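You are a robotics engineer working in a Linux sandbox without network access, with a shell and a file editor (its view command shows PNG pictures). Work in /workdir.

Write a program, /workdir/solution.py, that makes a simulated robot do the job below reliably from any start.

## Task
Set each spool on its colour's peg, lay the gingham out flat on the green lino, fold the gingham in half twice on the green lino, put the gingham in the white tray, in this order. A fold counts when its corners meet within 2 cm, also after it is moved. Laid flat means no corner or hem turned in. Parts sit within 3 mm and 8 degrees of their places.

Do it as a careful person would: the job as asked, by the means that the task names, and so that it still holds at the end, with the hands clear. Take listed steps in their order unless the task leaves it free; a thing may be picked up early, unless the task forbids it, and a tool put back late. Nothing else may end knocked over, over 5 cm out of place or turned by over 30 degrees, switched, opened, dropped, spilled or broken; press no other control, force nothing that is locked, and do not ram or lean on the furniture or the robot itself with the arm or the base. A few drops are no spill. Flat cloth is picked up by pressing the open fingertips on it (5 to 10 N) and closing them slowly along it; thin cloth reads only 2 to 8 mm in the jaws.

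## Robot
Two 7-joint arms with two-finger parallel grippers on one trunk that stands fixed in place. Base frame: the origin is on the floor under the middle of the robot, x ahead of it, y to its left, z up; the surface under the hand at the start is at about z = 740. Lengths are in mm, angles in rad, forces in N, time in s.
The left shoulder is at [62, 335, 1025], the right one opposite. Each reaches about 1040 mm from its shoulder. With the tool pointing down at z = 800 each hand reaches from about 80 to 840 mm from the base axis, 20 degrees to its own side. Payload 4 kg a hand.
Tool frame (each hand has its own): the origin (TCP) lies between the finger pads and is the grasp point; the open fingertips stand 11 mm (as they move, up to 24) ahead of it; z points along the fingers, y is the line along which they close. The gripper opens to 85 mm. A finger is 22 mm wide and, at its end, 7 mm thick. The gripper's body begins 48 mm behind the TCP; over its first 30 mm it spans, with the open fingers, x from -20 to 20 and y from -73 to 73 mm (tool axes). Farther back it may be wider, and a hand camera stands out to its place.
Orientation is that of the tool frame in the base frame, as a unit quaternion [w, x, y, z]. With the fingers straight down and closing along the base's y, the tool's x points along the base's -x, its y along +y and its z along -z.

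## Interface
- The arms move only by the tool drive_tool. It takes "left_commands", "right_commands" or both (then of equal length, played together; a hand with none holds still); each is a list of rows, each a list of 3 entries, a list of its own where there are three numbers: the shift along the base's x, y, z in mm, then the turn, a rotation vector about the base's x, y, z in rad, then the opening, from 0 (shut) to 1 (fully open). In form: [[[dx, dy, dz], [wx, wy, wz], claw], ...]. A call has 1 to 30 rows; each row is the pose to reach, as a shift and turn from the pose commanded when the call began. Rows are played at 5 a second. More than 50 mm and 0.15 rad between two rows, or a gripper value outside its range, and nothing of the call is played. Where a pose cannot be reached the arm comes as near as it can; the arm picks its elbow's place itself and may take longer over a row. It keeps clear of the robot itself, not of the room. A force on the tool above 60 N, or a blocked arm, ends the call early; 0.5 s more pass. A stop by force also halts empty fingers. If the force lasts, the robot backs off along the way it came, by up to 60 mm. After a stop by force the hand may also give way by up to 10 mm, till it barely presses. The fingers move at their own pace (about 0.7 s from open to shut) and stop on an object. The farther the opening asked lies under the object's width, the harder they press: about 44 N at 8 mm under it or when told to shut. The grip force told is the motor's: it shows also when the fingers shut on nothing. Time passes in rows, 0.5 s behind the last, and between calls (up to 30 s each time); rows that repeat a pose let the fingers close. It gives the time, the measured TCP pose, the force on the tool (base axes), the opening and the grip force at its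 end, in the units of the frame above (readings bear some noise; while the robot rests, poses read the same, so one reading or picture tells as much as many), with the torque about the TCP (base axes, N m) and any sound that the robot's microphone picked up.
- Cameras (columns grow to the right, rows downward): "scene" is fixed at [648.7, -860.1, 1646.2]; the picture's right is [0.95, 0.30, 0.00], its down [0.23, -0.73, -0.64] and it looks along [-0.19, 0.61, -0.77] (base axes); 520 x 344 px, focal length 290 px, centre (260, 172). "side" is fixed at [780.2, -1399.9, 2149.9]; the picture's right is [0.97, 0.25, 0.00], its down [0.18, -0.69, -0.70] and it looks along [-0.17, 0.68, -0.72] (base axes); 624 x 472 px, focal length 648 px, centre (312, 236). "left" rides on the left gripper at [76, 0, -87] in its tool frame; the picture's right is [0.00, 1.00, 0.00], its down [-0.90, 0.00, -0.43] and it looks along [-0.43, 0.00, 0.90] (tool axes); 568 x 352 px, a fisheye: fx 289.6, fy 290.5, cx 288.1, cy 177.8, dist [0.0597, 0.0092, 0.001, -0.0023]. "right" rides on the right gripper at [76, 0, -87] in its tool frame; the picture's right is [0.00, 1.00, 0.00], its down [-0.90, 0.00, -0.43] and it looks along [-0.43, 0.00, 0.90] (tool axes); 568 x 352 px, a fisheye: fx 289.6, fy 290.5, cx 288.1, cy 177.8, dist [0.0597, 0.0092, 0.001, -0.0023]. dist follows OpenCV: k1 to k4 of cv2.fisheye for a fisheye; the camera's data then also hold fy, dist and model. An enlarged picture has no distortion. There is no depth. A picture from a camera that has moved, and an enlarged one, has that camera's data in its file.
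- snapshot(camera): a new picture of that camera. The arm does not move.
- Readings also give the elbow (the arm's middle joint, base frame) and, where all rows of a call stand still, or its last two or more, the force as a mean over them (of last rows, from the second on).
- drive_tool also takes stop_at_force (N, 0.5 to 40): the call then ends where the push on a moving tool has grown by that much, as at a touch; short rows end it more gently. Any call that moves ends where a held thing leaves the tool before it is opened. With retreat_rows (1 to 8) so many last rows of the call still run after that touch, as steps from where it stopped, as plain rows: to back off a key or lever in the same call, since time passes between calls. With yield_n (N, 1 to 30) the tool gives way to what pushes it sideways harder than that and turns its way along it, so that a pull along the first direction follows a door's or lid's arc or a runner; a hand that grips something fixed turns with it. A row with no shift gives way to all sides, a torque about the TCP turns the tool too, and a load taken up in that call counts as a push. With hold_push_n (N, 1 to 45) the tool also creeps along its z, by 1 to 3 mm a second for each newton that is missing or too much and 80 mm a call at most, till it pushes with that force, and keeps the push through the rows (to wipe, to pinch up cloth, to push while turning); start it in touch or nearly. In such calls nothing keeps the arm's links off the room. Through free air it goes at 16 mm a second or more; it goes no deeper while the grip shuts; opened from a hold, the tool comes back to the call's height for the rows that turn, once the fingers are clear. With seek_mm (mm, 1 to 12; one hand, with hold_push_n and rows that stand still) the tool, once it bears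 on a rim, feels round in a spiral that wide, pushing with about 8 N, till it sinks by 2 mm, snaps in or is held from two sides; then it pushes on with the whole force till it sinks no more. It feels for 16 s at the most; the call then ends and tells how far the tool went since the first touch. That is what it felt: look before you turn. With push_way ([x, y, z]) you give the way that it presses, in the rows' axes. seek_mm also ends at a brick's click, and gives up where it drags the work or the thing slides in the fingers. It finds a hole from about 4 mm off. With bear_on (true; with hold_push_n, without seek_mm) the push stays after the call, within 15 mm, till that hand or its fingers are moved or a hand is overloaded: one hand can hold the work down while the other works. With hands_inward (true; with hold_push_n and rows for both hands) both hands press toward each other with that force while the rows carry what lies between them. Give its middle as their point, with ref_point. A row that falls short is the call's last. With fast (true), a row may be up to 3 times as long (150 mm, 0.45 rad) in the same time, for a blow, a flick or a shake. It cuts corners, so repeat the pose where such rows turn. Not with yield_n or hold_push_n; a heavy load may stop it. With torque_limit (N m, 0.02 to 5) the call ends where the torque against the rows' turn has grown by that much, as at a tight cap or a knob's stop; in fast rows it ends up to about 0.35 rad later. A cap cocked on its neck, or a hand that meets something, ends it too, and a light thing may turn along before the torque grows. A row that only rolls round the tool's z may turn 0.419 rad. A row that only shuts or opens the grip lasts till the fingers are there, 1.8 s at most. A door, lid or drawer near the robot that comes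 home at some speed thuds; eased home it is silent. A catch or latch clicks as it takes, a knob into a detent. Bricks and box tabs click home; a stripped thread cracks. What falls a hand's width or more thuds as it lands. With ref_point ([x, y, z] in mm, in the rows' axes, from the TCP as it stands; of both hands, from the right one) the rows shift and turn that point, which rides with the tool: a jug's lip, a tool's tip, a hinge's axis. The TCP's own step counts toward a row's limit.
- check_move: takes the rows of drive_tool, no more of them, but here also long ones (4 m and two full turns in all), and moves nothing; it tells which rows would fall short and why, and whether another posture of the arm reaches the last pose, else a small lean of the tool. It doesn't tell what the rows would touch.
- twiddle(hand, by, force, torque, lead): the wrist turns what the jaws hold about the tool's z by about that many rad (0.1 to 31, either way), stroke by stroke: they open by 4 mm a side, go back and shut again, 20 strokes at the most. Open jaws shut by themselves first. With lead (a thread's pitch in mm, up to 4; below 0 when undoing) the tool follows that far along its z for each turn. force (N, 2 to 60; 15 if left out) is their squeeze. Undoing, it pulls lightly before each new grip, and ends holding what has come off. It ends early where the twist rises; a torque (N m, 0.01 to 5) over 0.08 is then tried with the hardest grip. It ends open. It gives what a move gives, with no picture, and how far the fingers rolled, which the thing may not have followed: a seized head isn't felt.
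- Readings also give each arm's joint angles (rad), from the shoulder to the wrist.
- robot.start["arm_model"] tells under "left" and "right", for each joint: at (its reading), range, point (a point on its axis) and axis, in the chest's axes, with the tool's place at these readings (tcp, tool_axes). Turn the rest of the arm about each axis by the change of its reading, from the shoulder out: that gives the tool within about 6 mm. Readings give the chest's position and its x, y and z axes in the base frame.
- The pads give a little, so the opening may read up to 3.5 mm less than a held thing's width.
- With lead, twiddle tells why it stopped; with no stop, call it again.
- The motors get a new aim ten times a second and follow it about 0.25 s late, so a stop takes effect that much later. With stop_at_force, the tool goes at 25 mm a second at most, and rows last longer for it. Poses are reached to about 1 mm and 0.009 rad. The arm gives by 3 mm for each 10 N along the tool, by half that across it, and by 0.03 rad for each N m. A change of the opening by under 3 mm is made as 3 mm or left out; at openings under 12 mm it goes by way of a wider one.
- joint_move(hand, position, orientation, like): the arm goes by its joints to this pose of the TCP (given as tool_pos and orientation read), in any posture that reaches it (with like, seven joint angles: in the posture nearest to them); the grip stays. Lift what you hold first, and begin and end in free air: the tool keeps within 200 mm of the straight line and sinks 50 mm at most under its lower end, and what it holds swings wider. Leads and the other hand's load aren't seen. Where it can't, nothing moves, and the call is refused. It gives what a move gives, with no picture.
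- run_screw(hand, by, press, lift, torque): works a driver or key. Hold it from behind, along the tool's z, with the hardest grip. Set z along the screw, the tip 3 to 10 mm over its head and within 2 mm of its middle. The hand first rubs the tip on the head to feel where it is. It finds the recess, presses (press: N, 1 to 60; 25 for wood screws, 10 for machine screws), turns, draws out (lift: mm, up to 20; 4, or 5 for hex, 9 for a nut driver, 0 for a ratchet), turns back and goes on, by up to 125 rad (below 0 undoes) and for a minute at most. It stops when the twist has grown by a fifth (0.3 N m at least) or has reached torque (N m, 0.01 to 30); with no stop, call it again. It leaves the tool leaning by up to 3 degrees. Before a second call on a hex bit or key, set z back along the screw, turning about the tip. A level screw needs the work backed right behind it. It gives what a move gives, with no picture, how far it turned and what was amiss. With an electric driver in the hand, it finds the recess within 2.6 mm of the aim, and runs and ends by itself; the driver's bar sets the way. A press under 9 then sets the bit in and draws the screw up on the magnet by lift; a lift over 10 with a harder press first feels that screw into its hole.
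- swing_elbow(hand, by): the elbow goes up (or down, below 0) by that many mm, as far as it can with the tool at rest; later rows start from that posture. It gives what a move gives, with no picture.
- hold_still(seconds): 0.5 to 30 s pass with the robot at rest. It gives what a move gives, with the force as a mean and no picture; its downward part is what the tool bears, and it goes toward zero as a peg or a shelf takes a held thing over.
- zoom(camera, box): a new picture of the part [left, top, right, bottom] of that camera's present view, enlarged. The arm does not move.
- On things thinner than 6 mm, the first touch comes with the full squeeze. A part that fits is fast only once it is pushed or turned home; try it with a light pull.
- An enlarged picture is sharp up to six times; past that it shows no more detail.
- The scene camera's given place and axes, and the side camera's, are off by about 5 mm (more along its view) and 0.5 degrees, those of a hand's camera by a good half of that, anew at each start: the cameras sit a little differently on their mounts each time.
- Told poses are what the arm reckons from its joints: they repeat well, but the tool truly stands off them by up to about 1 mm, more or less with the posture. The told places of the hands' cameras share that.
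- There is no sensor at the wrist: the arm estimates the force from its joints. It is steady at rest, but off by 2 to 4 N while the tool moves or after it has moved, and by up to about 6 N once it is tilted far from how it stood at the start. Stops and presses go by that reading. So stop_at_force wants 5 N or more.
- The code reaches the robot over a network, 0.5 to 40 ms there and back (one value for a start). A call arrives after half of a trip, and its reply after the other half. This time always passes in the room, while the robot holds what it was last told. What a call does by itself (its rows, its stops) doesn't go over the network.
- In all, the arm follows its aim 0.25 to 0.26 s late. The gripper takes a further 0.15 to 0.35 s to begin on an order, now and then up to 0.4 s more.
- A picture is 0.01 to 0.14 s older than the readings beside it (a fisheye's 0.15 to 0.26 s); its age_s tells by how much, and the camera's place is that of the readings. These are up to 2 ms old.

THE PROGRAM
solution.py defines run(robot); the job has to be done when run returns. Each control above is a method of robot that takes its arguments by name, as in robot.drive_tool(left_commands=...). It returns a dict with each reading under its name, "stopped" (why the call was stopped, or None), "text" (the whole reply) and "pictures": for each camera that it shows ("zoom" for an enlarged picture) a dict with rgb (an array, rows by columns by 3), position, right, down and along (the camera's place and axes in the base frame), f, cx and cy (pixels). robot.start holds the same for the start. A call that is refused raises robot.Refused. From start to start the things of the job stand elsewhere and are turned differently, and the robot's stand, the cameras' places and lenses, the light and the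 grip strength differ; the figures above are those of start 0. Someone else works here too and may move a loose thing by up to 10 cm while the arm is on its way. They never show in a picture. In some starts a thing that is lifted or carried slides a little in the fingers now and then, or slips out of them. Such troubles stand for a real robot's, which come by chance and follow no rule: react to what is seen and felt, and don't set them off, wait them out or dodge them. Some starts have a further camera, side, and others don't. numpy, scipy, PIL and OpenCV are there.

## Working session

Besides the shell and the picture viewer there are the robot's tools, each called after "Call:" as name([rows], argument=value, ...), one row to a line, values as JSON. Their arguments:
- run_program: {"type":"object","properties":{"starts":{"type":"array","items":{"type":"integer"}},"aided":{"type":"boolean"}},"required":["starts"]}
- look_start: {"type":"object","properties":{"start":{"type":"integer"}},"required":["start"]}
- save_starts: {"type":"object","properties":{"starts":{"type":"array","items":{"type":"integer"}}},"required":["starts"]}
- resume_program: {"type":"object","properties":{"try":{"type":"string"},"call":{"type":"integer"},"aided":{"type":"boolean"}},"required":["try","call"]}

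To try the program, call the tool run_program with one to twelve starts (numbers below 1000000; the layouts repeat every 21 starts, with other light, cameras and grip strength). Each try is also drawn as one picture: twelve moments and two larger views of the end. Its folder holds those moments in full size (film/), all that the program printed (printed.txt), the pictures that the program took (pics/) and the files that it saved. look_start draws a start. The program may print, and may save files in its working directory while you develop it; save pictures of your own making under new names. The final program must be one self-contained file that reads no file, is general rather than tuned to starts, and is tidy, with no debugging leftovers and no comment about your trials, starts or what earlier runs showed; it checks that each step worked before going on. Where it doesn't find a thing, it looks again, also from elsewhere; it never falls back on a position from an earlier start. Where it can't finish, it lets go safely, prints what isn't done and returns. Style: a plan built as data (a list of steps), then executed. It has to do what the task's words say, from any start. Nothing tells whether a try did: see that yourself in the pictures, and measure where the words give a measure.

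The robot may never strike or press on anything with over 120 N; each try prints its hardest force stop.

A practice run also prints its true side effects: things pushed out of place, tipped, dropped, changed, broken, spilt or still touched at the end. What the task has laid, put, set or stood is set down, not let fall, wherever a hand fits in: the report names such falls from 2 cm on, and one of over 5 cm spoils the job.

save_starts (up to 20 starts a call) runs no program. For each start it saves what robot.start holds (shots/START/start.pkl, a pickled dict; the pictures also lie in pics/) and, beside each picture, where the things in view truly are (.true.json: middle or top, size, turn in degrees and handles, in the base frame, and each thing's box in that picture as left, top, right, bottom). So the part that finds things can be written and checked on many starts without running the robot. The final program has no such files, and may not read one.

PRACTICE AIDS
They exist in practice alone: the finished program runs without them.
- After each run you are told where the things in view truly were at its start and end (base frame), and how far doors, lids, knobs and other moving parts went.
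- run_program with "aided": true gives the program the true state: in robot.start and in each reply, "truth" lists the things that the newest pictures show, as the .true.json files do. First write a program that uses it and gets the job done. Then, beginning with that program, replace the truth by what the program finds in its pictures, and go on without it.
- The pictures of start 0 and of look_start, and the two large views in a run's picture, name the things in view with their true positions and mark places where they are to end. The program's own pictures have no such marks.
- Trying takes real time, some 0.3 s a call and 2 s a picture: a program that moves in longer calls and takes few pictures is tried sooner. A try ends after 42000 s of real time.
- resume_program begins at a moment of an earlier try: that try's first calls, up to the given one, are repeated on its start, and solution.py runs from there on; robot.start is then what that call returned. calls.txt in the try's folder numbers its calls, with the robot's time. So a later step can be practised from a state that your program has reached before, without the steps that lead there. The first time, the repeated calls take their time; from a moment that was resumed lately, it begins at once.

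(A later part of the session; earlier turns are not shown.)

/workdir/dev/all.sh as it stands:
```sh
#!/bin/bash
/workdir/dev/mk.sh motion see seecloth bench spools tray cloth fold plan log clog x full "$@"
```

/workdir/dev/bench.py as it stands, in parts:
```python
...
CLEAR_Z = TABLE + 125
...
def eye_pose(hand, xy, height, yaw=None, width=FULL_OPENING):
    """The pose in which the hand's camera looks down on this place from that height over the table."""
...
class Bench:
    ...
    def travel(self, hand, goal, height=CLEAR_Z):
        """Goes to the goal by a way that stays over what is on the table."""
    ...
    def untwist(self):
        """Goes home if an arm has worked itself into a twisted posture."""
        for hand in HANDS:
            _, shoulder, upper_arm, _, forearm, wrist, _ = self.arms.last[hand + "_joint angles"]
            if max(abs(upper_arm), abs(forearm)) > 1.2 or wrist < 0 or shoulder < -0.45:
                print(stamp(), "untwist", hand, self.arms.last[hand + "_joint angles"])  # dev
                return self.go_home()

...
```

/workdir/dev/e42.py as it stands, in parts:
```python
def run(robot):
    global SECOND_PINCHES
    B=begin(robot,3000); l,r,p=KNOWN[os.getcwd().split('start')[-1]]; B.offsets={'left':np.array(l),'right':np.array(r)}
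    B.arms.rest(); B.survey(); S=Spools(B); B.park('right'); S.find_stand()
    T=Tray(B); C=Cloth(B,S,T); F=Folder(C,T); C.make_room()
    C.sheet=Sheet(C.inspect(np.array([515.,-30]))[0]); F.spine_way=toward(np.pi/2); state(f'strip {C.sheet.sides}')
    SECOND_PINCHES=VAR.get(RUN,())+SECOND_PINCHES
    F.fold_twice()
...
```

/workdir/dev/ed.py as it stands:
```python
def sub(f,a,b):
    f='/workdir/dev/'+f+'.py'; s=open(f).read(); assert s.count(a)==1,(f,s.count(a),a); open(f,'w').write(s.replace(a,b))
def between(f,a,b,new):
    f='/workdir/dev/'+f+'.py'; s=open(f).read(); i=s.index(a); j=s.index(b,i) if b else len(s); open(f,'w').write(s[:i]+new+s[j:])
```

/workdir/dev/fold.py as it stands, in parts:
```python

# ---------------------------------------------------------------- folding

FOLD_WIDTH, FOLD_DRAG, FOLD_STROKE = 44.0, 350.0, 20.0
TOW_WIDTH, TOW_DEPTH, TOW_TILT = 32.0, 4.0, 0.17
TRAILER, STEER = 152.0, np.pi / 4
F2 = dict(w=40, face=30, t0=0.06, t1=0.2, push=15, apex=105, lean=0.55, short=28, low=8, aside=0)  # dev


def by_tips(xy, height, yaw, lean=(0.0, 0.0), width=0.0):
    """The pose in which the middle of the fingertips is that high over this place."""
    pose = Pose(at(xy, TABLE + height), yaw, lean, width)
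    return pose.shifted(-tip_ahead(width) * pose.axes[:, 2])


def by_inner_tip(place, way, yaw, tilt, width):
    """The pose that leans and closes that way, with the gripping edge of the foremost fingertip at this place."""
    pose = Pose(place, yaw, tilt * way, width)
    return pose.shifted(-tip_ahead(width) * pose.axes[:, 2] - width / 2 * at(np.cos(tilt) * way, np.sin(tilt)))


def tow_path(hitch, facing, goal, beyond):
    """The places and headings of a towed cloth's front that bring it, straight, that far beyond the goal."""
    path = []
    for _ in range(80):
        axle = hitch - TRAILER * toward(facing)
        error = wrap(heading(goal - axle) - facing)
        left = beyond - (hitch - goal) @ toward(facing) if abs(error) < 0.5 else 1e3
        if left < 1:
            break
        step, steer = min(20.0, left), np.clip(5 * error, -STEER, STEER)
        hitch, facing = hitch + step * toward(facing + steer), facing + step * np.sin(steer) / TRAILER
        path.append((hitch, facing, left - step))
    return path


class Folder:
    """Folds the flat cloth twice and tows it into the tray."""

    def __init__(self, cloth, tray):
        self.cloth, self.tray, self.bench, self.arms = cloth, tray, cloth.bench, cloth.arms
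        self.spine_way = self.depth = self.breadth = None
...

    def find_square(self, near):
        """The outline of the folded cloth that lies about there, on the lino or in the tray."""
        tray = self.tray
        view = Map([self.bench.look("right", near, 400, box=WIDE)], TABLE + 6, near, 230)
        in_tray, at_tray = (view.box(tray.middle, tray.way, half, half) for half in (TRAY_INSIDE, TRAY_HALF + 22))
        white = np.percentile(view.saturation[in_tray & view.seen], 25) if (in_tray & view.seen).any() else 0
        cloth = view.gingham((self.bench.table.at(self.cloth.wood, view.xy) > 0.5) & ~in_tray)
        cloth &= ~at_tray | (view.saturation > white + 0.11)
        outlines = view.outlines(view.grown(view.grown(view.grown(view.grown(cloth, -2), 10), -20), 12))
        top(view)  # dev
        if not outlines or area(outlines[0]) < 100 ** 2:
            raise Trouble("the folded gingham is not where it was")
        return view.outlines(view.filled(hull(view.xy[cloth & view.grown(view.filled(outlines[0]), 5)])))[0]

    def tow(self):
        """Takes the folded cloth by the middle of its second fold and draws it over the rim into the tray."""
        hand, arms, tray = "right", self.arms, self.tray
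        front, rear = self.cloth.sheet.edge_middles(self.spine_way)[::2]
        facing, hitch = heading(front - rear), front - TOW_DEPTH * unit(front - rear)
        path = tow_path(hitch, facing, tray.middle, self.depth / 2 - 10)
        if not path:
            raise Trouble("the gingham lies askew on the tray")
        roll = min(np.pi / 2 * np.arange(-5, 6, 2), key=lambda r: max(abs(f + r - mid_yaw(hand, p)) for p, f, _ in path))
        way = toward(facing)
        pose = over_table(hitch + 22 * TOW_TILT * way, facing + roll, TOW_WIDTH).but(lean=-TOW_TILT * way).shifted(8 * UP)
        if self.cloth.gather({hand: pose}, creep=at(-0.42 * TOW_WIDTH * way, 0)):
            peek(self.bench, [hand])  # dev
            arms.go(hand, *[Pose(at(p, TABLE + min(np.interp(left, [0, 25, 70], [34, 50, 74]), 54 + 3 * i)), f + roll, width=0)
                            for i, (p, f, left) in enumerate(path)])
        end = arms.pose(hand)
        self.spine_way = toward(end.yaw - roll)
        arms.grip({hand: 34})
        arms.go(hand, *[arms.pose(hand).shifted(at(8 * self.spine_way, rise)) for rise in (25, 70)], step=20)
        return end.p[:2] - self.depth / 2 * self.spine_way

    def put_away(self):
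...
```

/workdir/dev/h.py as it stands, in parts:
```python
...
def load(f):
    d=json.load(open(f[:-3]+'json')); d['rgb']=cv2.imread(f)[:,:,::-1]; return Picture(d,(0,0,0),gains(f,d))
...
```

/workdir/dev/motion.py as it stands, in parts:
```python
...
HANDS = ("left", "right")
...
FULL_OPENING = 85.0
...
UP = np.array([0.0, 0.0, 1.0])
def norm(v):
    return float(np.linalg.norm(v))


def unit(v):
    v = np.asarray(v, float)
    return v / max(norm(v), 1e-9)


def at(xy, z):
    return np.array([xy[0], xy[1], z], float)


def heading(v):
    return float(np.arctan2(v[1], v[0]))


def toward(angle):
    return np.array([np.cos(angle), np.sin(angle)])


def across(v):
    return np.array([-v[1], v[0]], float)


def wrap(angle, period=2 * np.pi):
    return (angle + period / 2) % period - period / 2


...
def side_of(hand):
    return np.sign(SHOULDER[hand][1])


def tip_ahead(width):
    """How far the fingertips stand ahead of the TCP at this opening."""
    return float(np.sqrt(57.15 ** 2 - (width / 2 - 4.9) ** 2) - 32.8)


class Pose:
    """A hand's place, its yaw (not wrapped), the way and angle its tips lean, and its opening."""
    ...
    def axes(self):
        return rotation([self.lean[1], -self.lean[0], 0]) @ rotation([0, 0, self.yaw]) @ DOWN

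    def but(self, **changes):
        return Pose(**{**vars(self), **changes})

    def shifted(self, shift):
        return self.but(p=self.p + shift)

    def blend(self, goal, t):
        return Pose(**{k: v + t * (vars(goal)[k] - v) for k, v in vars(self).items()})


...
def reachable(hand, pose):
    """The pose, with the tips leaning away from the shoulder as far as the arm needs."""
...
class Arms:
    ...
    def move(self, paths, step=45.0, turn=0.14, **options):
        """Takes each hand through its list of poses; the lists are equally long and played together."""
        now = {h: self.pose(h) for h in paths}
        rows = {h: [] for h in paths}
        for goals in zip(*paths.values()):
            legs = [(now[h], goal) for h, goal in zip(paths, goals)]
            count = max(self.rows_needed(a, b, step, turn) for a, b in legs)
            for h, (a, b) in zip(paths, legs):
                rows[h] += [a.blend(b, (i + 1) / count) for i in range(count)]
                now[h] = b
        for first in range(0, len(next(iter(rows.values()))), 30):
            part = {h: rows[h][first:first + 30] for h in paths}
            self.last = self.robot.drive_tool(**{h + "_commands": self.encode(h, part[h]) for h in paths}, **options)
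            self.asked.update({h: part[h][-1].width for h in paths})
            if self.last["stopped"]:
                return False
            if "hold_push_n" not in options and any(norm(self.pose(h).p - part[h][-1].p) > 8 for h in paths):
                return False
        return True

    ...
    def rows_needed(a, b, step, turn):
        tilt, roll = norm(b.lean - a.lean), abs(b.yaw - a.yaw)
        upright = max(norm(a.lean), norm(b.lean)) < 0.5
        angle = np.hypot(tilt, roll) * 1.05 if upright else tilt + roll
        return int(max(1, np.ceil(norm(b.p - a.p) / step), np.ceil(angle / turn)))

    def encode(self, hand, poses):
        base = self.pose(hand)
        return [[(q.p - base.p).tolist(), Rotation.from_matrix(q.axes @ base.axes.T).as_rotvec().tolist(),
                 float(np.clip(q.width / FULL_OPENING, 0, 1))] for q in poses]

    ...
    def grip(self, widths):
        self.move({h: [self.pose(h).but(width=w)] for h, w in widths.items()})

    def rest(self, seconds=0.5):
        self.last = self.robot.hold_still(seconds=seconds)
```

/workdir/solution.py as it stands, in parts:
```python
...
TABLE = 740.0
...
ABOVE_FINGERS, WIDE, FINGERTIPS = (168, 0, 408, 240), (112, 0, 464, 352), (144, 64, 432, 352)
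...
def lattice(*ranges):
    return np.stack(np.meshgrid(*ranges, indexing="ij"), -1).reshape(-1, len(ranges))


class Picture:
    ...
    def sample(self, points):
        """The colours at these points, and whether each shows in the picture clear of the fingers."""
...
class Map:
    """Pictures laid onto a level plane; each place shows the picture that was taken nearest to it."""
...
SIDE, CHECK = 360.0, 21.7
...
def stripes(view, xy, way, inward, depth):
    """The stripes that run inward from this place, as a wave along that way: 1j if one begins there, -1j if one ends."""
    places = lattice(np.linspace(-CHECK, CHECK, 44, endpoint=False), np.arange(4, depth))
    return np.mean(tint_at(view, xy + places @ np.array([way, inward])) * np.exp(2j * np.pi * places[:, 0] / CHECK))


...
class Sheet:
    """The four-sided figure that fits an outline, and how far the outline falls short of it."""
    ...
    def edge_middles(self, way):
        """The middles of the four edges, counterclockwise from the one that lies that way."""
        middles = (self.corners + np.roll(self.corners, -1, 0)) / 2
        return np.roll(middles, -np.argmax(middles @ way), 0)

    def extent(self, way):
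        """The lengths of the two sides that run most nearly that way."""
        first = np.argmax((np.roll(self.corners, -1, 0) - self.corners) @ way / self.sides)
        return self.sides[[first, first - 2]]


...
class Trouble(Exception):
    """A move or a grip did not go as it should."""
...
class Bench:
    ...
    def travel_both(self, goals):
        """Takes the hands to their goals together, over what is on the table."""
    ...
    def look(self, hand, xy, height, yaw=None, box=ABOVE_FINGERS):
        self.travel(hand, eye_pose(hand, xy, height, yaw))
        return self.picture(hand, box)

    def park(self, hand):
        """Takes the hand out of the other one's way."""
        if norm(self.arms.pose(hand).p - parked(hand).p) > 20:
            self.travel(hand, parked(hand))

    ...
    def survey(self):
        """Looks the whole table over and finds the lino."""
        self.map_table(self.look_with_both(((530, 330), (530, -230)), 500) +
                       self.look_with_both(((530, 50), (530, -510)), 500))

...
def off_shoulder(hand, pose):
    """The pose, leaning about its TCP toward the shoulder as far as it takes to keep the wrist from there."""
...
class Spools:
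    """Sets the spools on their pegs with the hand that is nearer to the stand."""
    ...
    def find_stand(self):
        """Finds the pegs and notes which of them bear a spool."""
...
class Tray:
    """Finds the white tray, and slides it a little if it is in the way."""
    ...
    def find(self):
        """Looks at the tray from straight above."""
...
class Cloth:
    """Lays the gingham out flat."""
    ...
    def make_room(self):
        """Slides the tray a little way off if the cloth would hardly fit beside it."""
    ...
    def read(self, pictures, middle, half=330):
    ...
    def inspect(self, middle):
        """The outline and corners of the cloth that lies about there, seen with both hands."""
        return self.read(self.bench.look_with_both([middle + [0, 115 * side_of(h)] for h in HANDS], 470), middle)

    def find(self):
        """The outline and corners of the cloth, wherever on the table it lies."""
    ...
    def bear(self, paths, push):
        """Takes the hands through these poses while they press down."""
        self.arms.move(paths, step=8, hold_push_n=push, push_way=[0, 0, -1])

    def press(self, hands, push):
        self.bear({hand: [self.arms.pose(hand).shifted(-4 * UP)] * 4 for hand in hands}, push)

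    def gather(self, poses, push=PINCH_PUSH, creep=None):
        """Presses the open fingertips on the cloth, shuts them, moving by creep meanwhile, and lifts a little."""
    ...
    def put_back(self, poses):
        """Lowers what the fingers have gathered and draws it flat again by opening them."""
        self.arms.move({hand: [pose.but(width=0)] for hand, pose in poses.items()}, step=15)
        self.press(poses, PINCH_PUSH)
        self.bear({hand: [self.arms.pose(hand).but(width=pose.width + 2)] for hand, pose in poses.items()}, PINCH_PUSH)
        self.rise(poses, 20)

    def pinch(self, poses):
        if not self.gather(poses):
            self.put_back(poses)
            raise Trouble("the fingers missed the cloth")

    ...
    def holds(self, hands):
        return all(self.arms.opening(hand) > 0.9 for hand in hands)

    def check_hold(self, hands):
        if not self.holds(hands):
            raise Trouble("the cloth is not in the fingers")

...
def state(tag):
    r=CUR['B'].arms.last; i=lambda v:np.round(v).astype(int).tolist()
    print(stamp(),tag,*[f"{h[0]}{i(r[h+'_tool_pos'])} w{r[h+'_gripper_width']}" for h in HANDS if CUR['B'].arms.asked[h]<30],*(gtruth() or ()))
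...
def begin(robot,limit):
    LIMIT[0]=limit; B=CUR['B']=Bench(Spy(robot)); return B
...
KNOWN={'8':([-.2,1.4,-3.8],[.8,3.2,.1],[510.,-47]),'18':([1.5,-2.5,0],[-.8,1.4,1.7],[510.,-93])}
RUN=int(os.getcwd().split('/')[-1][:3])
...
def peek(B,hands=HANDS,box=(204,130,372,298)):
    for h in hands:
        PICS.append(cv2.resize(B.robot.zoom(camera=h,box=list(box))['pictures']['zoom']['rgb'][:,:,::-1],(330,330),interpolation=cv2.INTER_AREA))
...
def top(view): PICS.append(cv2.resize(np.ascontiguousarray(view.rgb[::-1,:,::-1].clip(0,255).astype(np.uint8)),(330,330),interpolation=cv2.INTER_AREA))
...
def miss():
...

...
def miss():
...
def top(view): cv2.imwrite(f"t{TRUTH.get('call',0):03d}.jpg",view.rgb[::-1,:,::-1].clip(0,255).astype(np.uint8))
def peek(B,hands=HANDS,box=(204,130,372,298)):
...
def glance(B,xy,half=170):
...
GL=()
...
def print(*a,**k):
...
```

```bash
cd /workdir && cp dev/fold.py dev/fold_v4.py && python3 - <<'E'
src=open('dev/fold.py').read()
tail=src[src.index("    def find_square(self, near):"):]
head='''

# ---------------------------------------------------------------- folding

Fold = collections.namedtuple("Fold", "line rolls lean drag pinches")
FIRST_FOLD = Fold(np.pi / 2, {"left": 0.0, "right": np.pi}, 0.0, 350.0, [(-1, 44)])
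SECOND_FOLD = Fold(np.pi, {"left": -np.pi, "right": 0.0}, 0.3, 290.0, [(7, 32), (11, 35), (5, 30), (14, 40), (8, 33)])
FOLD_STROKE, HELD_AHEAD = 20.0, 12.0
TOW_WIDTH, TOW_DEPTH, TOW_TILT = 32.0, 4.0, 0.17
TRAILER, STEER = 152.0, 0.55


def edge_pose(fold, hand, xy, line, depth, width):
    """The pose that leans inward, with the outer corners of the fingertips just over the cloth, that far from its edge."""
    inward = -side_of(hand) * toward(line)
    pose = Pose(at(xy + depth * inward, TABLE + 9), line + fold.rolls[hand], fold.lean * inward, width)
    return pose.shifted(11 * at(np.cos(fold.lean) * inward, np.sin(fold.lean)) - tip_ahead(width) * pose.axes[:, 2])


def held_point(pose):
    return pose.p + HELD_AHEAD * pose.axes[:, 2]


def tow_path(hitch, facing, goal, way):
    """The places and headings of a towed cloth's front that bring it to the goal, heading about that way."""
    path = []
    while (goal - hitch) @ way > 1 and len(path) < 60:
        axle = hitch - TRAILER * toward(facing)
        aim = goal + ((axle - goal) @ way + 170) * way
        steer = np.clip(3 * wrap(heading(aim - axle) - facing), -STEER, STEER)
        step = min(20.0, (goal - hitch) @ way)
        hitch, facing = hitch + step * toward(facing + steer), facing + step * np.sin(steer) / TRAILER
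        path.append((hitch, facing, (goal - hitch) @ way))
    return path


class Folder:
    """Folds the cloth by lifting its middle line and laying it down to one side, and tows it into the tray."""

    def __init__(self, cloth, tray):
        self.cloth, self.tray, self.bench, self.arms = cloth, tray, cloth.bench, cloth.arms
        self.spine_way = self.depth = self.breadth = None

    def find_middles(self, fold):
        """Each hand's end of the stripe's edge that runs through the middle of the cloth, and the heading of that line."""
        cloth, bench = self.cloth, self.bench
        ends = dict(zip(HANDS, cloth.sheet.edge_middles(toward(fold.line))[::2]))
        span = ends["left"] - ends["right"]
        line, way = fold.line + wrap(heading(span) - fold.line), across(unit(span))
        wave = 1j * np.sign(stripes(cloth.view, ends["right"], way, unit(span), norm(span) - 4).imag)
        bench.travel_both({hand: edge_pose(fold, hand, ends[hand], line, 0, FULL_OPENING).shifted(50 * UP) for hand in HANDS})
        for hand in HANDS:
            view = Map([bench.picture(hand, FINGERTIPS)], TABLE + 2, ends[hand], 60, 0.5)
            top(view)  # dev
            seen = stripes(view, ends[hand], way, -side_of(hand) * unit(span), 4 + CHECK)
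            print("  middle off", round(np.angle(seen / wave) / (2 * np.pi) * CHECK, 1))  # dev
            ends[hand] = ends[hand] + np.angle(seen / wave) / (2 * np.pi) * CHECK * way
        return ends, line

    def lay_over(self, fold, line, end):
        """Lifts the cloth till both halves hang and lays it down, so that the fold comes to lie at the end."""
        arms, move, sheet = self.arms, self.cloth.move_abreast, self.cloth.sheet
        left, right = (held_point(arms.pose(hand)) for hand in HANDS)
        middle, gap, way = (left + right)[:2] / 2, norm(left - right) + 2, across(toward(fold.line))
        self.spine_way, self.depth, self.breadth = way, sheet.extent(way).mean() / 2, sheet.extent(across(way)).mean()

        def stage(xy, height, angle=fold.line):
            poses = {}
            for hand in HANDS:
                outward = side_of(hand) * toward(angle)
                place = at(xy + gap / 2 * outward, TABLE + height)
                pose = reachable(hand, Pose(place + HELD_AHEAD * UP, angle + fold.rolls[hand], -fold.lean * outward, 0))
                poses[hand] = off_shoulder(hand, pose.shifted(place - held_point(pose)))
            return poses

        start = end - fold.drag * way
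        move([stage(middle, height, line) for height in (110, self.depth + 25)], step=30)
        move([stage(middle + t * (start - middle), self.depth + 25, line + t * (fold.line - line)) for t in (0.25, 0.5, 0.75, 1)], step=35)
        arms.rest(1.0)
        state("hang"); glance(self.bench, start)  # dev
        self.cloth.check_hold(HANDS)
        move([stage(end - back * way, height) for back, height in
              ((fold.drag, self.depth), (0.62 * fold.drag, self.depth - 33), (FOLD_STROKE + 25, 38), (FOLD_STROKE - 5, 19))], step=25)
        state(f"laid {miss()}")  # dev
        arms.grip({hand: 34 for hand in HANDS})
        self.cloth.press(HANDS, 3)
        self.cloth.bear({hand: [arms.pose(hand).shifted(at(FOLD_STROKE * way, 0))] for hand in HANDS}, 3)
        arms.move({hand: [arms.pose(hand).shifted(at(8 * way, rise)) for rise in (25, 60)] for hand in HANDS}, step=20)
        return end - self.depth / 2 * way

    def check_fold(self, outline):
        """Layers that do not lie on each other make the outline larger than half the cloth."""
        self.cloth.sheet = sheet = Sheet(outline)
        deeper, broader = sheet.extent(self.spine_way) - self.depth, sheet.extent(across(self.spine_way)) - self.breadth
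        state(f"FOLD deeper {deeper} broader {broader} flaw {sheet.flaw:.1f} miss {miss()}")  # dev
        if abs(deeper).max() > 14 or abs(broader).max() > 18 or sheet.flaw > 15:
            raise Trouble("the corners do not meet")

    def tray_lane(self):
        """The x at which the twice folded cloth lies before the tray."""
        return np.clip(self.tray.middle[0] - 300 * self.tray.way[0], 410, 465)

    def fold_once(self):
        """Lifts the cloth by the middles of its side hems and lays it down toward the robot."""
        cloth = self.cloth
        end = np.array([max(self.tray_lane() - SIDE / 4, cloth.near_end + 30), cloth.place[1]])
        fold = FIRST_FOLD._replace(drag=min(FIRST_FOLD.drag, cloth.far_end - end[0]))
        ends, line = self.find_middles(fold)
        cloth.pinch({hand: edge_pose(fold, hand, ends[hand], line, *fold.pinches[0]) for hand in HANDS})
        self.check_fold(cloth.inspect(self.lay_over(fold, line, end))[0])

    def holds_all_layers(self, hand):
        """Whether lino shows right under the lifted pleat, as it does not if a layer was left behind."""
        picture, pose = self.bench.picture(hand, FINGERTIPS), self.arms.pose(hand)
        inward = unit(pose.lean)
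        places = held_point(pose)[:2] + lattice(np.arange(-4, 4.1), np.arange(-2, 2.1, 0.5)) @ np.array([across(inward), inward])
        red, green, _ = picture.sample(np.array([at(xy, TABLE + 3) for xy in places]))[0].reshape(9, -1, 3).mean(1).T
        print("  under", " ".join(f"{v:.2f}" for v in np.log((red + 3) / (green + 3))))  # dev
        return self.cloth.holds([hand]) and np.min((red + 3) / (green + 3)) < 1.05

    def fold_twice(self):
        """Lifts the strip by the middles of its long edges, with a pinch so narrow that it takes both layers."""
        cloth, fold = self.cloth, SECOND_FOLD
        ends, line = self.find_middles(fold)
        for hand in HANDS:
            for depth, width in fold.pinches:
                pose = edge_pose(fold, hand, ends[hand], line, depth, width)
                caught = cloth.gather({hand: pose}, 10) and self.holds_all_layers(hand)
                peek(self.bench, [hand])  # dev
                if caught:
                    break
                cloth.put_back({hand: pose})
            else:
                raise Trouble("the fingers do not take both layers")
        end = np.array([max(self.tray_lane(), cloth.near_end + 30 + SIDE / 4), max(cloth.strip[0] + 65, -190)])
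        self.check_fold(self.find_square(self.lay_over(fold, line, end)))

'''
open('dev/fold.py','w').write(head+tail)
exec(open('dev/ed.py').read())
sub('fold','''        path = tow_path(hitch, facing, tray.middle, self.depth / 2 - 10)
''','''        path = tow_path(hitch, facing, tray.middle + (self.depth / 2 - 10) * tray.way, tray.way)
''')
sub('fold','''        tray = self.tray
        view = Map([self.bench.look("right", near''','''        tray = self.tray
        self.bench.park("left")
        view = Map([self.bench.look("right", near''')
E
cat > dev/e46.py <<'E'
def run(robot):
    global GL; GL=('side',)
    B=begin(robot,3000); l,r,p=KNOWN[os.getcwd().split('start')[-1]]; B.offsets={'left':np.array(l),'right':np.array(r)}
    B.arms.rest(); B.survey(); S=Spools(B); B.park('right'); S.find_stand()
    T=Tray(B); C=Cloth(B,S,T); F=Folder(C,T); C.make_room()
    if RUN in FROM_FLAT:
        C.sheet=Sheet(C.find()[0]); state(f'flat {C.sheet.sides}'); F.fold_once()
    else:
        C.sheet=Sheet(C.inspect(np.array([420.,-47]))[0]); state(f'strip {C.sheet.sides}')
    F.fold_twice(); F.put_away()
FROM_FLAT=()
E
dev/all.sh e46; python3 -c "import ast;ast.parse(open('solution.py').read())"; cat dev/mk.sh; python3 - <<'E'
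import numpy as np
src=open('/workdir/dev/motion.py').read()+open('/workdir/dev/fold.py').read()
exec(src)
L=[(432,-390,10,-239),(425,-324,-11,-172),(474,-397,7,-252),(403,-512,-3,-378),(360,-432,-8,-295),(476,-430,17,-268),(434,-341,-17,-179),(441,-362,18,-198),(392,-366,13,-230),(503,-484,1,-352),(369,-353,-4,-219)]
for x,y,a,rim in L:
    way=toward(np.radians(a-90)); m=np.array([x,y],float); lx=np.clip(x-300*way[0],410,465)
    p=tow_path(np.array([lx,max(rim+65,-190)]),-np.pi/2,m+80*way,way)
    h,f,_=p[-1]; c=h-84*toward(f)
    print((x,y,a),round(lx),len(p),'skew',round(np.degrees(f)+90-a),'off',np.round([(c-m)@way,(c-m)@across(way)]),'min x',round(min(q[0][0] for q in p)))
E
```

```text
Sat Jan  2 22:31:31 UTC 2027
#!/bin/bash
cd /workdir; f=""; for n in "$@"; do f="$f dev/$n.py"; done
cat $f dev/tail.py > solution.py && python3 -m py_compile solution.py && date
(432, -390, 10) 410 15 skew -2 off [-4.  0.] min x 404
(425, -324, -11) 465 16 skew 1 off [-4.  0.] min x 411
(474, -397, 7) 437 15 skew 0 off [-4. -0.] min x 442
(403, -512, -3) 419 21 skew 0 off [-4.  0.] min x 399
(360, -432, -8) 410 17 skew 0 off [-4.  0.] min x 349
(476, -430, 17) 410 17 skew -1 off [-4. -0.] min x 410
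(434, -341, -17) 465 16 skew 4 off [-4. -1.] min x 415
(441, -362, 18) 410 16 skew -4 off [-5.  1.] min x 392
(392, -366, 13) 410 15 skew -7 off [-3.  3.] min x 369
(503, -484, 1) 465 20 skew 1 off [-4. -0.] min x 475
(369, -353, -4) 410 15 skew -2 off [-4.  1.] min x 362
```

```bash
cd /workdir && grep -c "" solution.py && grep -n "def fold_twice\|def lay_over\|FROM_FLAT" solution.py && ls runs | tail -3
```

```text
1854
1570:    def lay_over(self, fold, line, end):
1631:    def fold_twice(self):
1839:    if RUN in FROM_FLAT:
1844:FROM_FLAT=()
109_start8
110_start8
111_start8
```

Call:
resume_program(try="106_start8", call=164, aided=true)

```text
start 8: the program ran to its end; ended at 383 s after 35 calls; force stops 0; side effects: none; picture: runs/112_start8/film.png
truly, at the start (base frame, mm): red linen spool middle [493.0, 207.0, 769.0], turned -90.0 degrees; green linen spool middle [641.0, 231.0, 769.0], turned -14.0 degrees; blue linen spool middle [373.0, 207.0, 769.0], turned -90.0 degrees; yellow linen spool middle [433.0, 207.0, 769.0], turned -90.0 degrees; black linen spool middle [553.0, 207.0, 769.0], turned -90.0 degrees; gingham middle [778.0, 235.0, 759.0], its own corners [[781.0, 200.0, 742.0], [794.0, 108.0, 756.0], [798.0, 100.0, 763.0], [672.0, 289.0, 741.0]], 27% lying open; green lino top [590.0, -85.0, 740.0], turned -90.0 degrees; fabric tray top [476.0, -430.0, 744.0], turned -73.0 degrees; thread stand middle [493.0, 295.0, 772.0], turned -90.0 degrees; thread board middle [493.0, 255.0, 744.0], turned -90.0 degrees; white tray middle [476.0, -430.0, 755.0], turned -73.0 degrees; yellow painting t-shirt middle [766.0, -410.0, 775.0], its own corners (two of the hem, then the upper outer ends) [[847.0, -415.0, 742.0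], [771.0, -433.0, 741.0], [750.0, -312.0, 741.0], [827.0, -483.0, 743.0]], the middle of its top edge [674.0, -357.0, 742.0], 17% lying open
truly, at the end (base frame, mm): red linen spool middle [493.0, 207.0, 769.0], turned -90.0 degrees; green linen spool middle [672.0, 236.0, 754.0], turned -90.0 degrees; blue linen spool middle [373.0, 207.0, 769.0], turned -90.0 degrees; yellow linen spool middle [433.0, 207.0, 769.0], turned -90.0 degrees; black linen spool middle [553.0, 207.0, 769.0], turned -90.0 degrees; gingham middle [422.0, -52.0, 743.0], its own corners [[506.0, 129.0, 742.0], [507.0, -230.0, 741.0], [511.0, -232.0, 742.0], [508.0, 122.0, 748.0]], 50% lying open; green lino top [590.0, -85.0, 740.0], turned -90.0 degrees; fabric tray top [476.0, -430.0, 744.0], turned -73.0 degrees; thread board middle [493.0, 255.0, 744.0], turned -90.0 degrees; thread stand middle [493.0, 295.0, 772.0], turned -90.0 degrees; white tray middle [476.0, -430.0, 755.0], turned -73.0 degrees; yellow painting t-shirt middle [766.0, -410.0, 775.0], its own corners (two of the hem, then the upper outer ends) [[847.0, -415.0, 742.0], [771.0, -433.0, 741.0], [750.0, -312.0, 741.0], [827.0, -483.0, 743.0]], the middle of its top edge [674.0, -357.0, 742.0], 17% lying open
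EXC
```

```bash
cd /workdir && cut -c1-420 runs/112_start8/log.txt | tail -22
```

```text
[34 t378] strip [192.5 362.1 189.9 348.3] [[506, 129, 742], [507, -230, 741], [511, -232, 742], [508, 122, 748]] 0.5
[35 t383]   NOT OK {'left': (array([332., -51., 812.]), 0.01, array([0.3, 0. ]), array([357.,  -2., 934.]), 0.45, [0.538, 0.379, -0.52, 1.869, 0.463, 0.817, 1.381]), 'right': (array([508., -50., 812.]), 3.15, array([-0.3, -0. ]), array([486., -91., 926.]), 3.54, [0.632, 0.672, 0.387, 1.356, -0.37, 1.374, 0.216])} None ['left hand out of reach, approached as far as the arm can: row 13 (row 13: the arm would meet the o
Traceback (most recent call last):
  File "solution.py", line 1852, in run
    try: _run(robot)
         ~~~~^^^^^^^
  File "solution.py", line 1843, in run
    F.fold_twice(); F.put_away()
    ~~~~~~~~~~~~^^
  File "solution.py", line 1634, in fold_twice
    ends, line = self.find_middles(fold)
                 ~~~~~~~~~~~~~~~~~^^^^^^
  File "solution.py", line 1561, in find_middles
    bench.travel_both({hand: edge_pose(fold, hand, ends[hand], line, 0, FULL_OPENING).shifted(50 * UP) for hand in HANDS})
    ~~~~~~~~~~~~~~~~~^^^^^^^^^^^^^^^^^^^^^^^^^^^^^^^^^^^^^^^^^^^^^^^^^^^^^^^^^^^^^^^^^^^^^^^^^^^^^^^^^^^^^^^^^^^^^^^^^^^^^
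  File "solution.py", line 697, in travel_both
    self.move(paths)
    ~~~~~~~~~^^^^^^^
  File "solution.py", line 675, in move
    raise Trouble(self.arms.last["stopped"] or "a pose is out of reach")
<run_path>.Trouble: a pose is out of reach
```

```bash
cd /workdir && python3 - <<'E'
exec(open('dev/ed.py').read())
sub('fold','''        bench.travel_both({hand: edge_pose(fold, hand, ends[hand], line, 0, FULL_OPENING).shifted(50 * UP) for hand in HANDS})
''','''        for depth, rise in ((-45, 150), (0, 50)):
            bench.travel_both({hand: edge_pose(fold, hand, ends[hand], line, depth, FULL_OPENING).shifted(rise * UP) for hand in HANDS})
''')
E
dev/all.sh e46
```

```text
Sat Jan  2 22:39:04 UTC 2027
```

Call:
resume_program(try="106_start8", call=164, aided=true)

```text
start 8: the program ran to its end; ended at 384 s after 35 calls; force stops 0; side effects: none; picture: runs/113_start8/film.png
truly, at the start (base frame, mm): red linen spool middle [493.0, 207.0, 769.0], turned -90.0 degrees; green linen spool middle [641.0, 231.0, 769.0], turned -14.0 degrees; blue linen spool middle [373.0, 207.0, 769.0], turned -90.0 degrees; yellow linen spool middle [433.0, 207.0, 769.0], turned -90.0 degrees; black linen spool middle [553.0, 207.0, 769.0], turned -90.0 degrees; gingham middle [778.0, 235.0, 759.0], its own corners [[781.0, 200.0, 742.0], [794.0, 108.0, 756.0], [798.0, 100.0, 763.0], [672.0, 289.0, 741.0]], 27% lying open; green lino top [590.0, -85.0, 740.0], turned -90.0 degrees; fabric tray top [476.0, -430.0, 744.0], turned -73.0 degrees; thread stand middle [493.0, 295.0, 772.0], turned -90.0 degrees; thread board middle [493.0, 255.0, 744.0], turned -90.0 degrees; white tray middle [476.0, -430.0, 755.0], turned -73.0 degrees; yellow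 painting t-shirt middle [766.0, -410.0, 775.0], its own corners (two of the hem, then the upper outer ends) [[847.0, -415.0, 742.0], [771.0, -433.0, 741.0], [750.0, -312.0, 741.0], [827.0, -483.0, 743.0]], the middle of its top edge [674.0, -357.0, 742.0], 17% lying open
truly, at the end (base frame, mm): red linen spool middle [493.0, 207.0, 769.0], turned -90.0 degrees; green linen spool middle [672.0, 236.0, 754.0], turned -90.0 degrees; blue linen spool middle [373.0, 207.0, 769.0], turned -90.0 degrees; yellow linen spool middle [433.0, 207.0, 769.0], turned -90.0 degrees; black linen spool middle [553.0, 207.0, 769.0], turned -90.0 degrees; gingham middle [422.0, -52.0, 743.0], its own corners [[506.0, 129.0, 742.0], [507.0, -230.0, 741.0], [511.0, -232.0, 742.0], [508.0, 122.0, 748.0]], 50% lying open; green lino top [590.0, -85.0, 740.0], turned -90.0 degrees; fabric tray top [476.0, -430.0, 744.0], turned -73.0 degrees; thread board middle [493.0, 255.0, 744.0], turned -90.0 degrees; thread stand middle [493.0, 295.0, 772.0], turned -90.0 degrees; white tray middle [476.0, -430.0, 755.0], turned -73.0 degrees; yellow painting t-shirt middle [766.0, -410.0, 775.0], its own corners (two of the hem, then the upper outer ends) [[847.0, -415.0, 742.0], [771.0, -433.0, 741.0], [750.0, -312.0, 741.0], [827.0, -483.0, 743.0]], the middle of its top edge [674.0, -357.0, 742.0], 17% lying open
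EXC
```

```bash
cd /workdir; cut -c1-330 runs/113_start8/log.txt | grep -v "^  File\|^    " | tail -n +4 | head -40
```

```text
[34 t378] strip [192.6 361.8 190.  348.1] [[506, 129, 742], [507, -230, 741], [511, -232, 742], [508, 122, 748]] 0.5
[35 t384]   NOT OK {'left': (array([287., -52., 912.]), 0.01, array([0.3, 0. ]), array([325.,  -3., 967.]), 0.45, [0.534, 0.298, -0.585, 1.861, 0.41, 0.902, 1.368]), 'right': (array([554., -50., 912.]), 3.15, array([-0.3, -0. ]), array([520., -91., 961.]), 3.54, [0.478, 0.696, 0.169, 1.154, -0.236, 1.494, 0.099])} None ['left ha
Traceback (most recent call last):
<run_path>.Trouble: a pose is out of reach
```

```bash
cd /workdir && grep "NOT OK" runs/113_start8/log.txt | cut -c300-700; tail -3 runs/113_start8/calls.txt | cut -c1-900; cat dev/cs.py | head -40; python3 - <<'E'
import pickle
s=pickle.load(open('/workdir/shots/8/start.pkl','rb'))
import json
print(json.dumps(s['arm_model'])[:2500])
E
```

```text
 1.494, 0.099])} None ['left hand out of reach, approached as far as the arm can: row 13 (row 13: the arm would meet the other arm; short by 10.0 mm and 0.052 rad)']
197 378.3 s hold_still
198 378.3 s zoom
199 383.9 s drive_tool
import pickle,json,glob,numpy as np,cv2
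def proj(P,X):
    d=np.atleast_2d(X)-P['position']; c=np.stack([d@P['right'],d@P['down'],d@P['along']],-1)
    r=np.hypot(c[:,0],c[:,1])
    if P.get('model')=='fisheye':
        th=np.arctan2(r,c[:,2]); k=P['dist']; s=th*(1+k[0]*th**2+k[1]*th**4+k[2]*th**6+k[3]*th**8)/r
    else: s=1/c[:,2]
    return np.stack([c[:,0]*s*P['f']+P['cx'],c[:,1]*s*P.get('fy',P['f'])+P['cy']],-1)
def things(s):
    T={}
    for f in glob.glob(f'shots/{s}/pics/*.true.json'):
        for t in json.load(open(f))['things']: T[t['name']]=t
    return T
def col(P,X):
    uv=np.round(proj(P,X)).astype(int); ok=(uv[:,0]>0)&(uv[:,0]<567)&(uv[:,1]>0)&(uv[:,1]<225)
    return np.median(P['rgb'][uv[ok,1],uv[ok,0]],0) if ok.sum()>len(ok)/2 else None
if __name__=='__main__':
  from collections import defaultdict
  S=defaultdict(list)
  a=np.linspace(0,6.28,16); ring=np.stack([np.cos(a),np.sin(a),0*a],1)
  for s in range(40):
    r=pickle.load(open(f'shots/{s}/start.pkl','rb')); T=things(s); L=np.array(T['green lino']['top']); B=np.array(T['thread board']['centre'])
    P=r['pictures']['left']
    hsv=cv2.cvtColor(P['rgb'],cv2.COLOR_RGB2HSV_FULL).astype(float); m=(hsv[...,0]>70)&(hsv[...,0]<130)&(hsv[...,1]>35)&(hsv[...,1]<130)&(hsv[...,2]>50)
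    lino=np.median(P['rgb'][m],0); S['lino'].append(lino)
    def add(k,c):
        if c is not None: S[k].append(c/lino*[100,135,112])
    for i,c in enumerate('red green blue yellow black'.split()):
        add('disc '+c,col(P,B+[-120+60*i,40,18]+ring*14))
        t=T.get(c+' linen spool')
        if t and t['tilt']==0: add('top',col(P,np.array(t['centre'])+[0,0,21]+ring*9))
        if t and t['tilt']==90: add('thread '+c,col(P,np.array(t['centre'])+[0,0,8]+ring*5))
    add('board',col(P,B+[0,-35,4]+ring*[130,30,0]))
    add('stand',col(P,B+[0,40,18]+np.array([[x,y,0] for x in (-90,-30,30,90) for y in (-15,0,15)])))
  for k,v in sorted(S.items()):
    v=np.array(v); h=cv2.cvtColor((v/255).astype(np.float32)[None],cv2.COLOR_RGB2HSV)[0]*[1,100,255]
    if 'red' in k: h[:,0]=(h[:,0]+180)%360-180
    print(f'{k:14s}',len(v),np.median(v,0).round(),'hsv',*[np.percentile(h[:,i],[0,10,50,90,100]).round().astype(int) for i in range(3)])
{"left": {"at": [2.14082, -0.69796, 1.33779, 1.59523, 0.6833, 1.69943, 2.37574], "range": [[-3.05433, 3.05433], [-2.19911, 2.19911], [-3.05433, 3.05433], [0.03491, 2.53073], [-3.05433, 3.05433], [-2.04204, 2.04204], [-3.05433, 3.05433]], "point": [[60.0, 330.0, -128.4], [64.5, 327.1, 0.0], [142.9, 437.5, 161.2], [212.0, 548.1, 326.4], [357.2, 401.7, 357.4], [432.9, 328.8, 371.1], [433.0, 328.6, 203.7]], "axis": [[0.0, 0.0, -1.0], [0.8418, -0.5397, 0.0], [0.3468, 0.541, 0.7662], [0.5967, 0.503, -0.6253], [0.715, -0.687, 0.1297], [0.6928, 0.7211, 0.0009], [0.0016, -0.0004, -1.0]], "slides": [false, false, false, false, false, false, false], "tcp": [433.2, 328.5, 61.6], "tool_axes": [[-1.0, -0.0005, -0.0016], [-0.0005, 1.0, -0.0004], [0.0016, -0.0004, -1.0]]}, "right": {"at": [0.06981, 0.57369, -0.55938, 1.34949, 0.30369, 1.30167, 2.5049], "range":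 [[-3.05433, 3.05433], [-2.19911, 2.19911], [-3.05433, 3.05433], [0.03491, 2.53073], [-3.05433, 3.05433], [-2.04204, 2.04204], [-3.05433, 3.05433]], "point": [[60.0, -330.0, -128.4], [60.4, -335.4, 0.0], [174.7, -333.7, 176.7], [285.4, -320.6, 355.2], [443.9, -195.9, 301.9], [525.9, -135.0, 273.9], [526.1, -134.8, 106.5]], "axis": [[0.0, 0.0, 1.0], [-0.0698, 0.9976, 0.0], [-0.5415, -0.0379, -0.8399], [-0.5038, 0.8144, 0.288], [-0.7755, -0.5732, 0.2645], [-0.5945, 0.8041, -0.0004], [-0.0014, -0.0006, 1.0]], "slides": [false, false, false, false, false, false, false], "tcp": [526.3, -134.7, -35.6], "tool_axes": [[-1.0, 0.0002, -0.0014], [0.0002, 1.0, 0.0006], [0.0014, 0.0006, -1.0]]}}
```

```bash
cd /workdir && cat > dev/fk.py <<'E'
import pickle,numpy as np
from scipy.spatial.transform import Rotation as R
M=pickle.load(open('/workdir/shots/8/start.pkl','rb'))['arm_model']
def fk(h,q):
    m=M[h]; P=np.array(m['point']+[m['tcp']],float); A=np.array(m['axis'],float); T=np.array(m['tool_axes'],float)
    for i in range(7):
        r=R.from_rotvec(A[i]*(q[i]-m['at'][i])).as_matrix(); P[i+1:]=(P[i+1:]-P[i])@r.T+P[i]; A[i+1:]=A[i+1:]@r.T; T=T@r.T
    P=P+[0,0,1024.7]; return P[[1,3,5,7]],T
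def seg(P): return np.vstack([np.linspace(P[i],P[i+1],30) for i in range(3)])
def gap(ql,qr):
    (L,TL),(Rr,TR)=fk('left',ql),fk('right',qr); a,b=seg(L),seg(Rr); D=np.linalg.norm(a[:,None]-b[None],axis=-1)
    np.set_printoptions(suppress=True,precision=0)
    print('L',L[1:].round().tolist(),'R',Rr[1:].round().tolist()); print(np.array([[D[30*i:30*i+30,30*j:30*j+30].min() for j in range(3)] for i in range(3)]))
    cl,cr=L[3]+76*TL[0]-98*TL[2],Rr[3]+76*TR[0]-98*TR[2]; print('cams',cl,cr,np.linalg.norm(b-cl,axis=1).min().round(),np.linalg.norm(a-cr,axis=1).min().round())
if __name__=='__main__':
    gap([0.534,0.298,-0.585,1.861,0.41,0.902,1.368],[0.478,0.696,0.169,1.154,-0.236,1.494,0.099])
    gap([0.538, 0.379, -0.52, 1.869, 0.463, 0.817, 1.381],[0.632, 0.672, 0.387, 1.356, -0.37, 1.374, 0.216])
E
python3 dev/fk.py; grep -h "NOT OK" runs/11[01]_start8/log.txt | cut -c1-600
```

```text
L [[167.0, 274.0, 1428.0], [260.0, 20.0, 1269.0], [326.0, -3.0, 968.0]] R [[303.0, -210.0, 1347.0], [588.0, -110.0, 1262.0], [520.0, -92.0, 961.0]]
[[510. 510. 594.]
 [246. 240. 345.]
 [246. 240. 214.]]
cams [ 238.  -29. 1051.] [ 611.  -68. 1043.] 284.0 301.0
L [[194.0, 257.0, 1417.0], [291.0, 19.0, 1236.0], [357.0, -2.0, 934.0]] R [[276.0, -179.0, 1352.0], [556.0, -110.0, 1226.0], [486.0, -91.0, 925.0]]
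[[448. 448. 550.]
 [230. 206. 289.]
 [230. 206. 157.]]
cams [ 269.  -29. 1017.] [ 577.  -67. 1007.] 241.0 240.0
[8 t342]   NOT OK {'left': (array([ 334., -196.,  800.]), 0.0, array([0. , 0.1]), array([ 333., -191.,  790.]), 0.0, [0.895, 1.079, -0.548, 1.061, 0.559, 1.279, 1.707])} None []
[25 t358]   NOT OK {'left': (array([321., 113., 771.]), 0.0, array([ 0.3, -0.4]), array([323.,  58., 815.]), 0.0, [0.201, 0.656, -0.834, 2.531, 2.265, 0.623, 0.113]), 'right': (array([471., 113., 769.]), 3.14, array([-0. , -0.4]), array([471.,  62., 811.]), 3.14, [1.086, 1.082, 0.52, 0.974, -0.195, 1.421, -0.705])} None ['left hand out of reach, approached as far as the arm can: row 7 (row 7: joint 4 at its end (1 is at the shoulder); short by 5.0 mm and 0.017 rad)']
[4 t338]   NOT OK {'left': (array([ 319., -217.,  771.]), 0.0, array([0.1, 0.1]), array([ 314., -162.,  874.]), 0.0, [1.573, 0.848, 0.836, 1.374, -0.553, 1.169, 2.429])} None ['left hand out of reach, approached as far as the arm can: row 7 (row 7: the arm would meet the other arm; short by 28.0 mm and 0.017 rad)']
```

```bash
cd /workdir && grep "NOT OK" runs/112_start8/log.txt | cut -c370-700; cat > dev/e49.py <<'E'
def chk(B,tag,paths):
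    A=B.arms; now={h:A.pose(h) for h in paths}; rows={h:[] for h in paths}
    for goals in zip(*paths.values()):
        legs=[(now[h],g) for h,g in zip(paths,goals)]; n=max(A.rows_needed(a,b,45,.14) for a,b in legs)
        for h,(a,b) in zip(paths,legs): rows[h]+=[a.blend(b,(i+1)/n) for i in range(n)]; now[h]=b
    r=B.robot.check_move(**{h+'_commands':A.encode(h,rows[h][:30]) for h in paths}); print(tag,len(rows[h]),r['text'][:420].replace('\n',' | '))
def run(robot):
    B=begin(robot,3000); A=B.arms; A.rest(); f=SECOND_FOLD
    B.travel_both({hand: eye_pose(hand, (420,-47+115*side_of(hand)), 470, np.pi / 2 + np.pi * (hand == "right")) for hand in HANDS})
    for h in HANDS: print(h,A.pose(h).p,A.last[h+'_elbow'],A.last[h+'_joint angles'])
    E={'left':np.array([322.,-51]),'right':np.array([510.,-50])}
    g={h:edge_pose(f,h,E[h],np.pi,0,85).shifted(50*UP) for h in HANDS}
    now={h:A.pose(h) for h in HANDS}
    chk(B,'left',{'left':[g['left']]}); chk(B,'right',{'right':[g['right']]}); chk(B,'both',{h:[g[h]] for h in HANDS})
    chk(B,'r then l',{'left':[now['left'],g['left']],'right':[g['right'],g['right']]})
    chk(B,'l then r',{'left':[g['left'],g['left']],'right':[now['right'],g['right']]})
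    B.travel('right',g['right']); print(A.last['right_elbow']); chk(B,'left after',{'left':[g['left']]})
    B.travel('left',g['left'])
    for h in HANDS: print(h,A.pose(h).p,A.last[h+'_elbow'],A.last[h+'_joint angles'])
    for dy in (100,200,-140): chk(B,f'along {dy}',{h:[g[h].shifted([0,dy,100])] for h in HANDS})
E
dev/all.sh e49
```

```text
e arm can: row 13 (row 13: the arm would meet the other arm; short by 11.0 mm and 0.052 rad)']
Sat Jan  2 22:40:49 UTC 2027
```

Call:
resume_program(try="106_start8", call=164)

```text
start 8: the program ran to its end; ended at 340 s after 13 calls; force stops 0; side effects: none; picture: runs/114_start8/film.png
truly, at the start (base frame, mm): red linen spool middle [493.0, 207.0, 769.0], turned -90.0 degrees; green linen spool middle [641.0, 231.0, 769.0], turned -14.0 degrees; blue linen spool middle [373.0, 207.0, 769.0], turned -90.0 degrees; yellow linen spool middle [433.0, 207.0, 769.0], turned -90.0 degrees; black linen spool middle [553.0, 207.0, 769.0], turned -90.0 degrees; gingham middle [778.0, 235.0, 759.0], its own corners [[781.0, 200.0, 742.0], [794.0, 108.0, 756.0], [798.0, 100.0, 763.0], [672.0, 289.0, 741.0]], 27% lying open; green lino top [590.0, -85.0, 740.0], turned -90.0 degrees; fabric tray top [476.0, -430.0, 744.0], turned -73.0 degrees; thread stand middle [493.0, 295.0, 772.0], turned -90.0 degrees; thread board middle [493.0, 255.0, 744.0], turned -90.0 degrees; white tray middle [476.0, -430.0, 755.0], turned -73.0 degrees; yellow painting t-shirt middle [766.0, -410.0, 775.0], its own corners (two of the hem, then the upper outer ends) [[847.0, -415.0, 742.0], [771.0, -433.0, 741.0], [750.0, -312.0, 741.0], [827.0, -483.0, 743.0]], the middle of its top edge [674.0, -357.0, 742.0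], 17% lying open
truly, at the end (base frame, mm): red linen spool middle [493.0, 207.0, 769.0], turned -90.0 degrees; green linen spool middle [672.0, 236.0, 754.0], turned -90.0 degrees; blue linen spool middle [373.0, 207.0, 769.0], turned -90.0 degrees; yellow linen spool middle [433.0, 207.0, 769.0], turned -90.0 degrees; black linen spool middle [553.0, 207.0, 769.0], turned -90.0 degrees; gingham middle [422.0, -52.0, 743.0], its own corners [[506.0, 129.0, 742.0], [507.0, -230.0, 741.0], [511.0, -232.0, 742.0], [508.0, 122.0, 748.0]], 50% lying open; green lino top [590.0, -85.0, 740.0], turned -90.0 degrees; fabric tray top [476.0, -430.0, 744.0], turned -73.0 degrees; thread board middle [493.0, 255.0, 744.0], turned -90.0 degrees; thread stand middle [493.0, 295.0, 772.0], turned -90.0 degrees; white tray middle [476.0, -430.0, 755.0], turned -73.0 degrees; yellow painting t-shirt middle [766.0, -410.0, 775.0], its own corners (two of the hem, then the upper outer ends) [[847.0, -415.0, 742.0], [771.0, -433.0, 741.0], [750.0, -312.0, 741.0], [827.0, -483.0, 743.0]], the middle of its top edge [674.0, -357.0, 742.0], 17% lying open
```

```bash
cd /workdir; cut -c1-560 runs/114_start8/log.txt | grep -v "^  File\|^    " | head -40
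```

```text
left [ 420.3  120.8 1107. ] [140.8, 339.1, 1438.0] [-0.035, 0.202, -0.487, 1.491, -0.129, 1.367, 1.155]
right [ 420.3 -215.  1107.1] [109.0, -319.0, 1443.0] [0.328, 0.115, 0.257, 1.573, -0.279, 1.443, 1.527]
left 13 every row is in reach
right 13 every row is in reach
both 13 every row is in reach
r then l 26 every row is in reach
l then r 26 every row is in reach
[325.9, -107.9, 1263.1]
left after 13 every row is in reach
left [329.2 -51.  811.6] [248.0, 145.1, 1353.2] [0.799, 0.682, -0.48, 1.909, 0.944, 0.723, 1.206]
right [502.5 -50.2 812.5] [325.9, -107.9, 1263.1] [0.714, 0.962, 0.489, 1.223, -0.517, 1.358, -0.161]
along 100 4 every row is in reach
along 200 5 right hand would fall short: row 5 (row 5: joint 4, 6 at its end (1 is at the shoulder); short by 9.0 mm and 0.0 rad; no clear posture reaches the last pose from here; it does with the tool turned by [0.175, -0.192, -0.052] rad about the base axes)
along -140 4 left hand would fall short: row 4 (row 4: the arm would meet the other arm; short by 26.0 mm and 0.0 rad; no clear posture reaches the last pose from here; it does with the tool turned by [-0.506, 0.0, -0.157] rad about the base axes)
```

```bash
cd /workdir && python3 - <<'E'
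s=open('dev/e49.py').read()
s=s[:s.index('def run')]+'''def run(robot):
    B=begin(robot,3000); A=B.arms; A.rest(); f=SECOND_FOLD
    B.survey(); S=Spools(B); B.park('right'); S.find_stand()
    T=Tray(B); C=Cloth(B,S,T); F=Folder(C,T); C.make_room(); C.inspect(np.array([420.,-47]))
    for h in HANDS: print(h,A.pose(h).p,A.last[h+'_elbow'],A.last[h+'_joint angles'])
    E={'left':np.array([322.,-51]),'right':np.array([510.,-50])}
    g={h:edge_pose(f,h,E[h],np.pi,0,85).shifted(50*UP) for h in HANDS}
    now={h:A.pose(h) for h in HANDS}
    chk(B,'left',{'left':[g['left']]}); chk(B,'right',{'right':[g['right']]}); chk(B,'both',{h:[g[h]] for h in HANDS})
    chk(B,'r then l',{'left':[now['left'],g['left']],'right':[g['right'],g['right']]})
    chk(B,'l then r',{'left':[g['left'],g['left']],'right':[now['right'],g['right']]})
    P={h:[now[h].blend(g[h].but(p=at(g[h].p,CLEAR_Z)),t) for t in (0,.25,.5,.75,1)] for h in HANDS}
    chk(B,'tb',P); chk(B,'tb left',{'left':P['left']})
    for i in range(1,5):
        print(A.move({h:[P[h][i]] for h in HANDS}),[(A.last[h+'_elbow'],A.last[h+'_joint angles']) for h in HANDS])
    for dy in (100,200,-140): chk(B,f'along {dy}',{h:[g[h].shifted([0,dy,100])] for h in HANDS})
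'''
open('dev/e49.py','w').write(s)
E
dev/all.sh e49
```

```text
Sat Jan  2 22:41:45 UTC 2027
```

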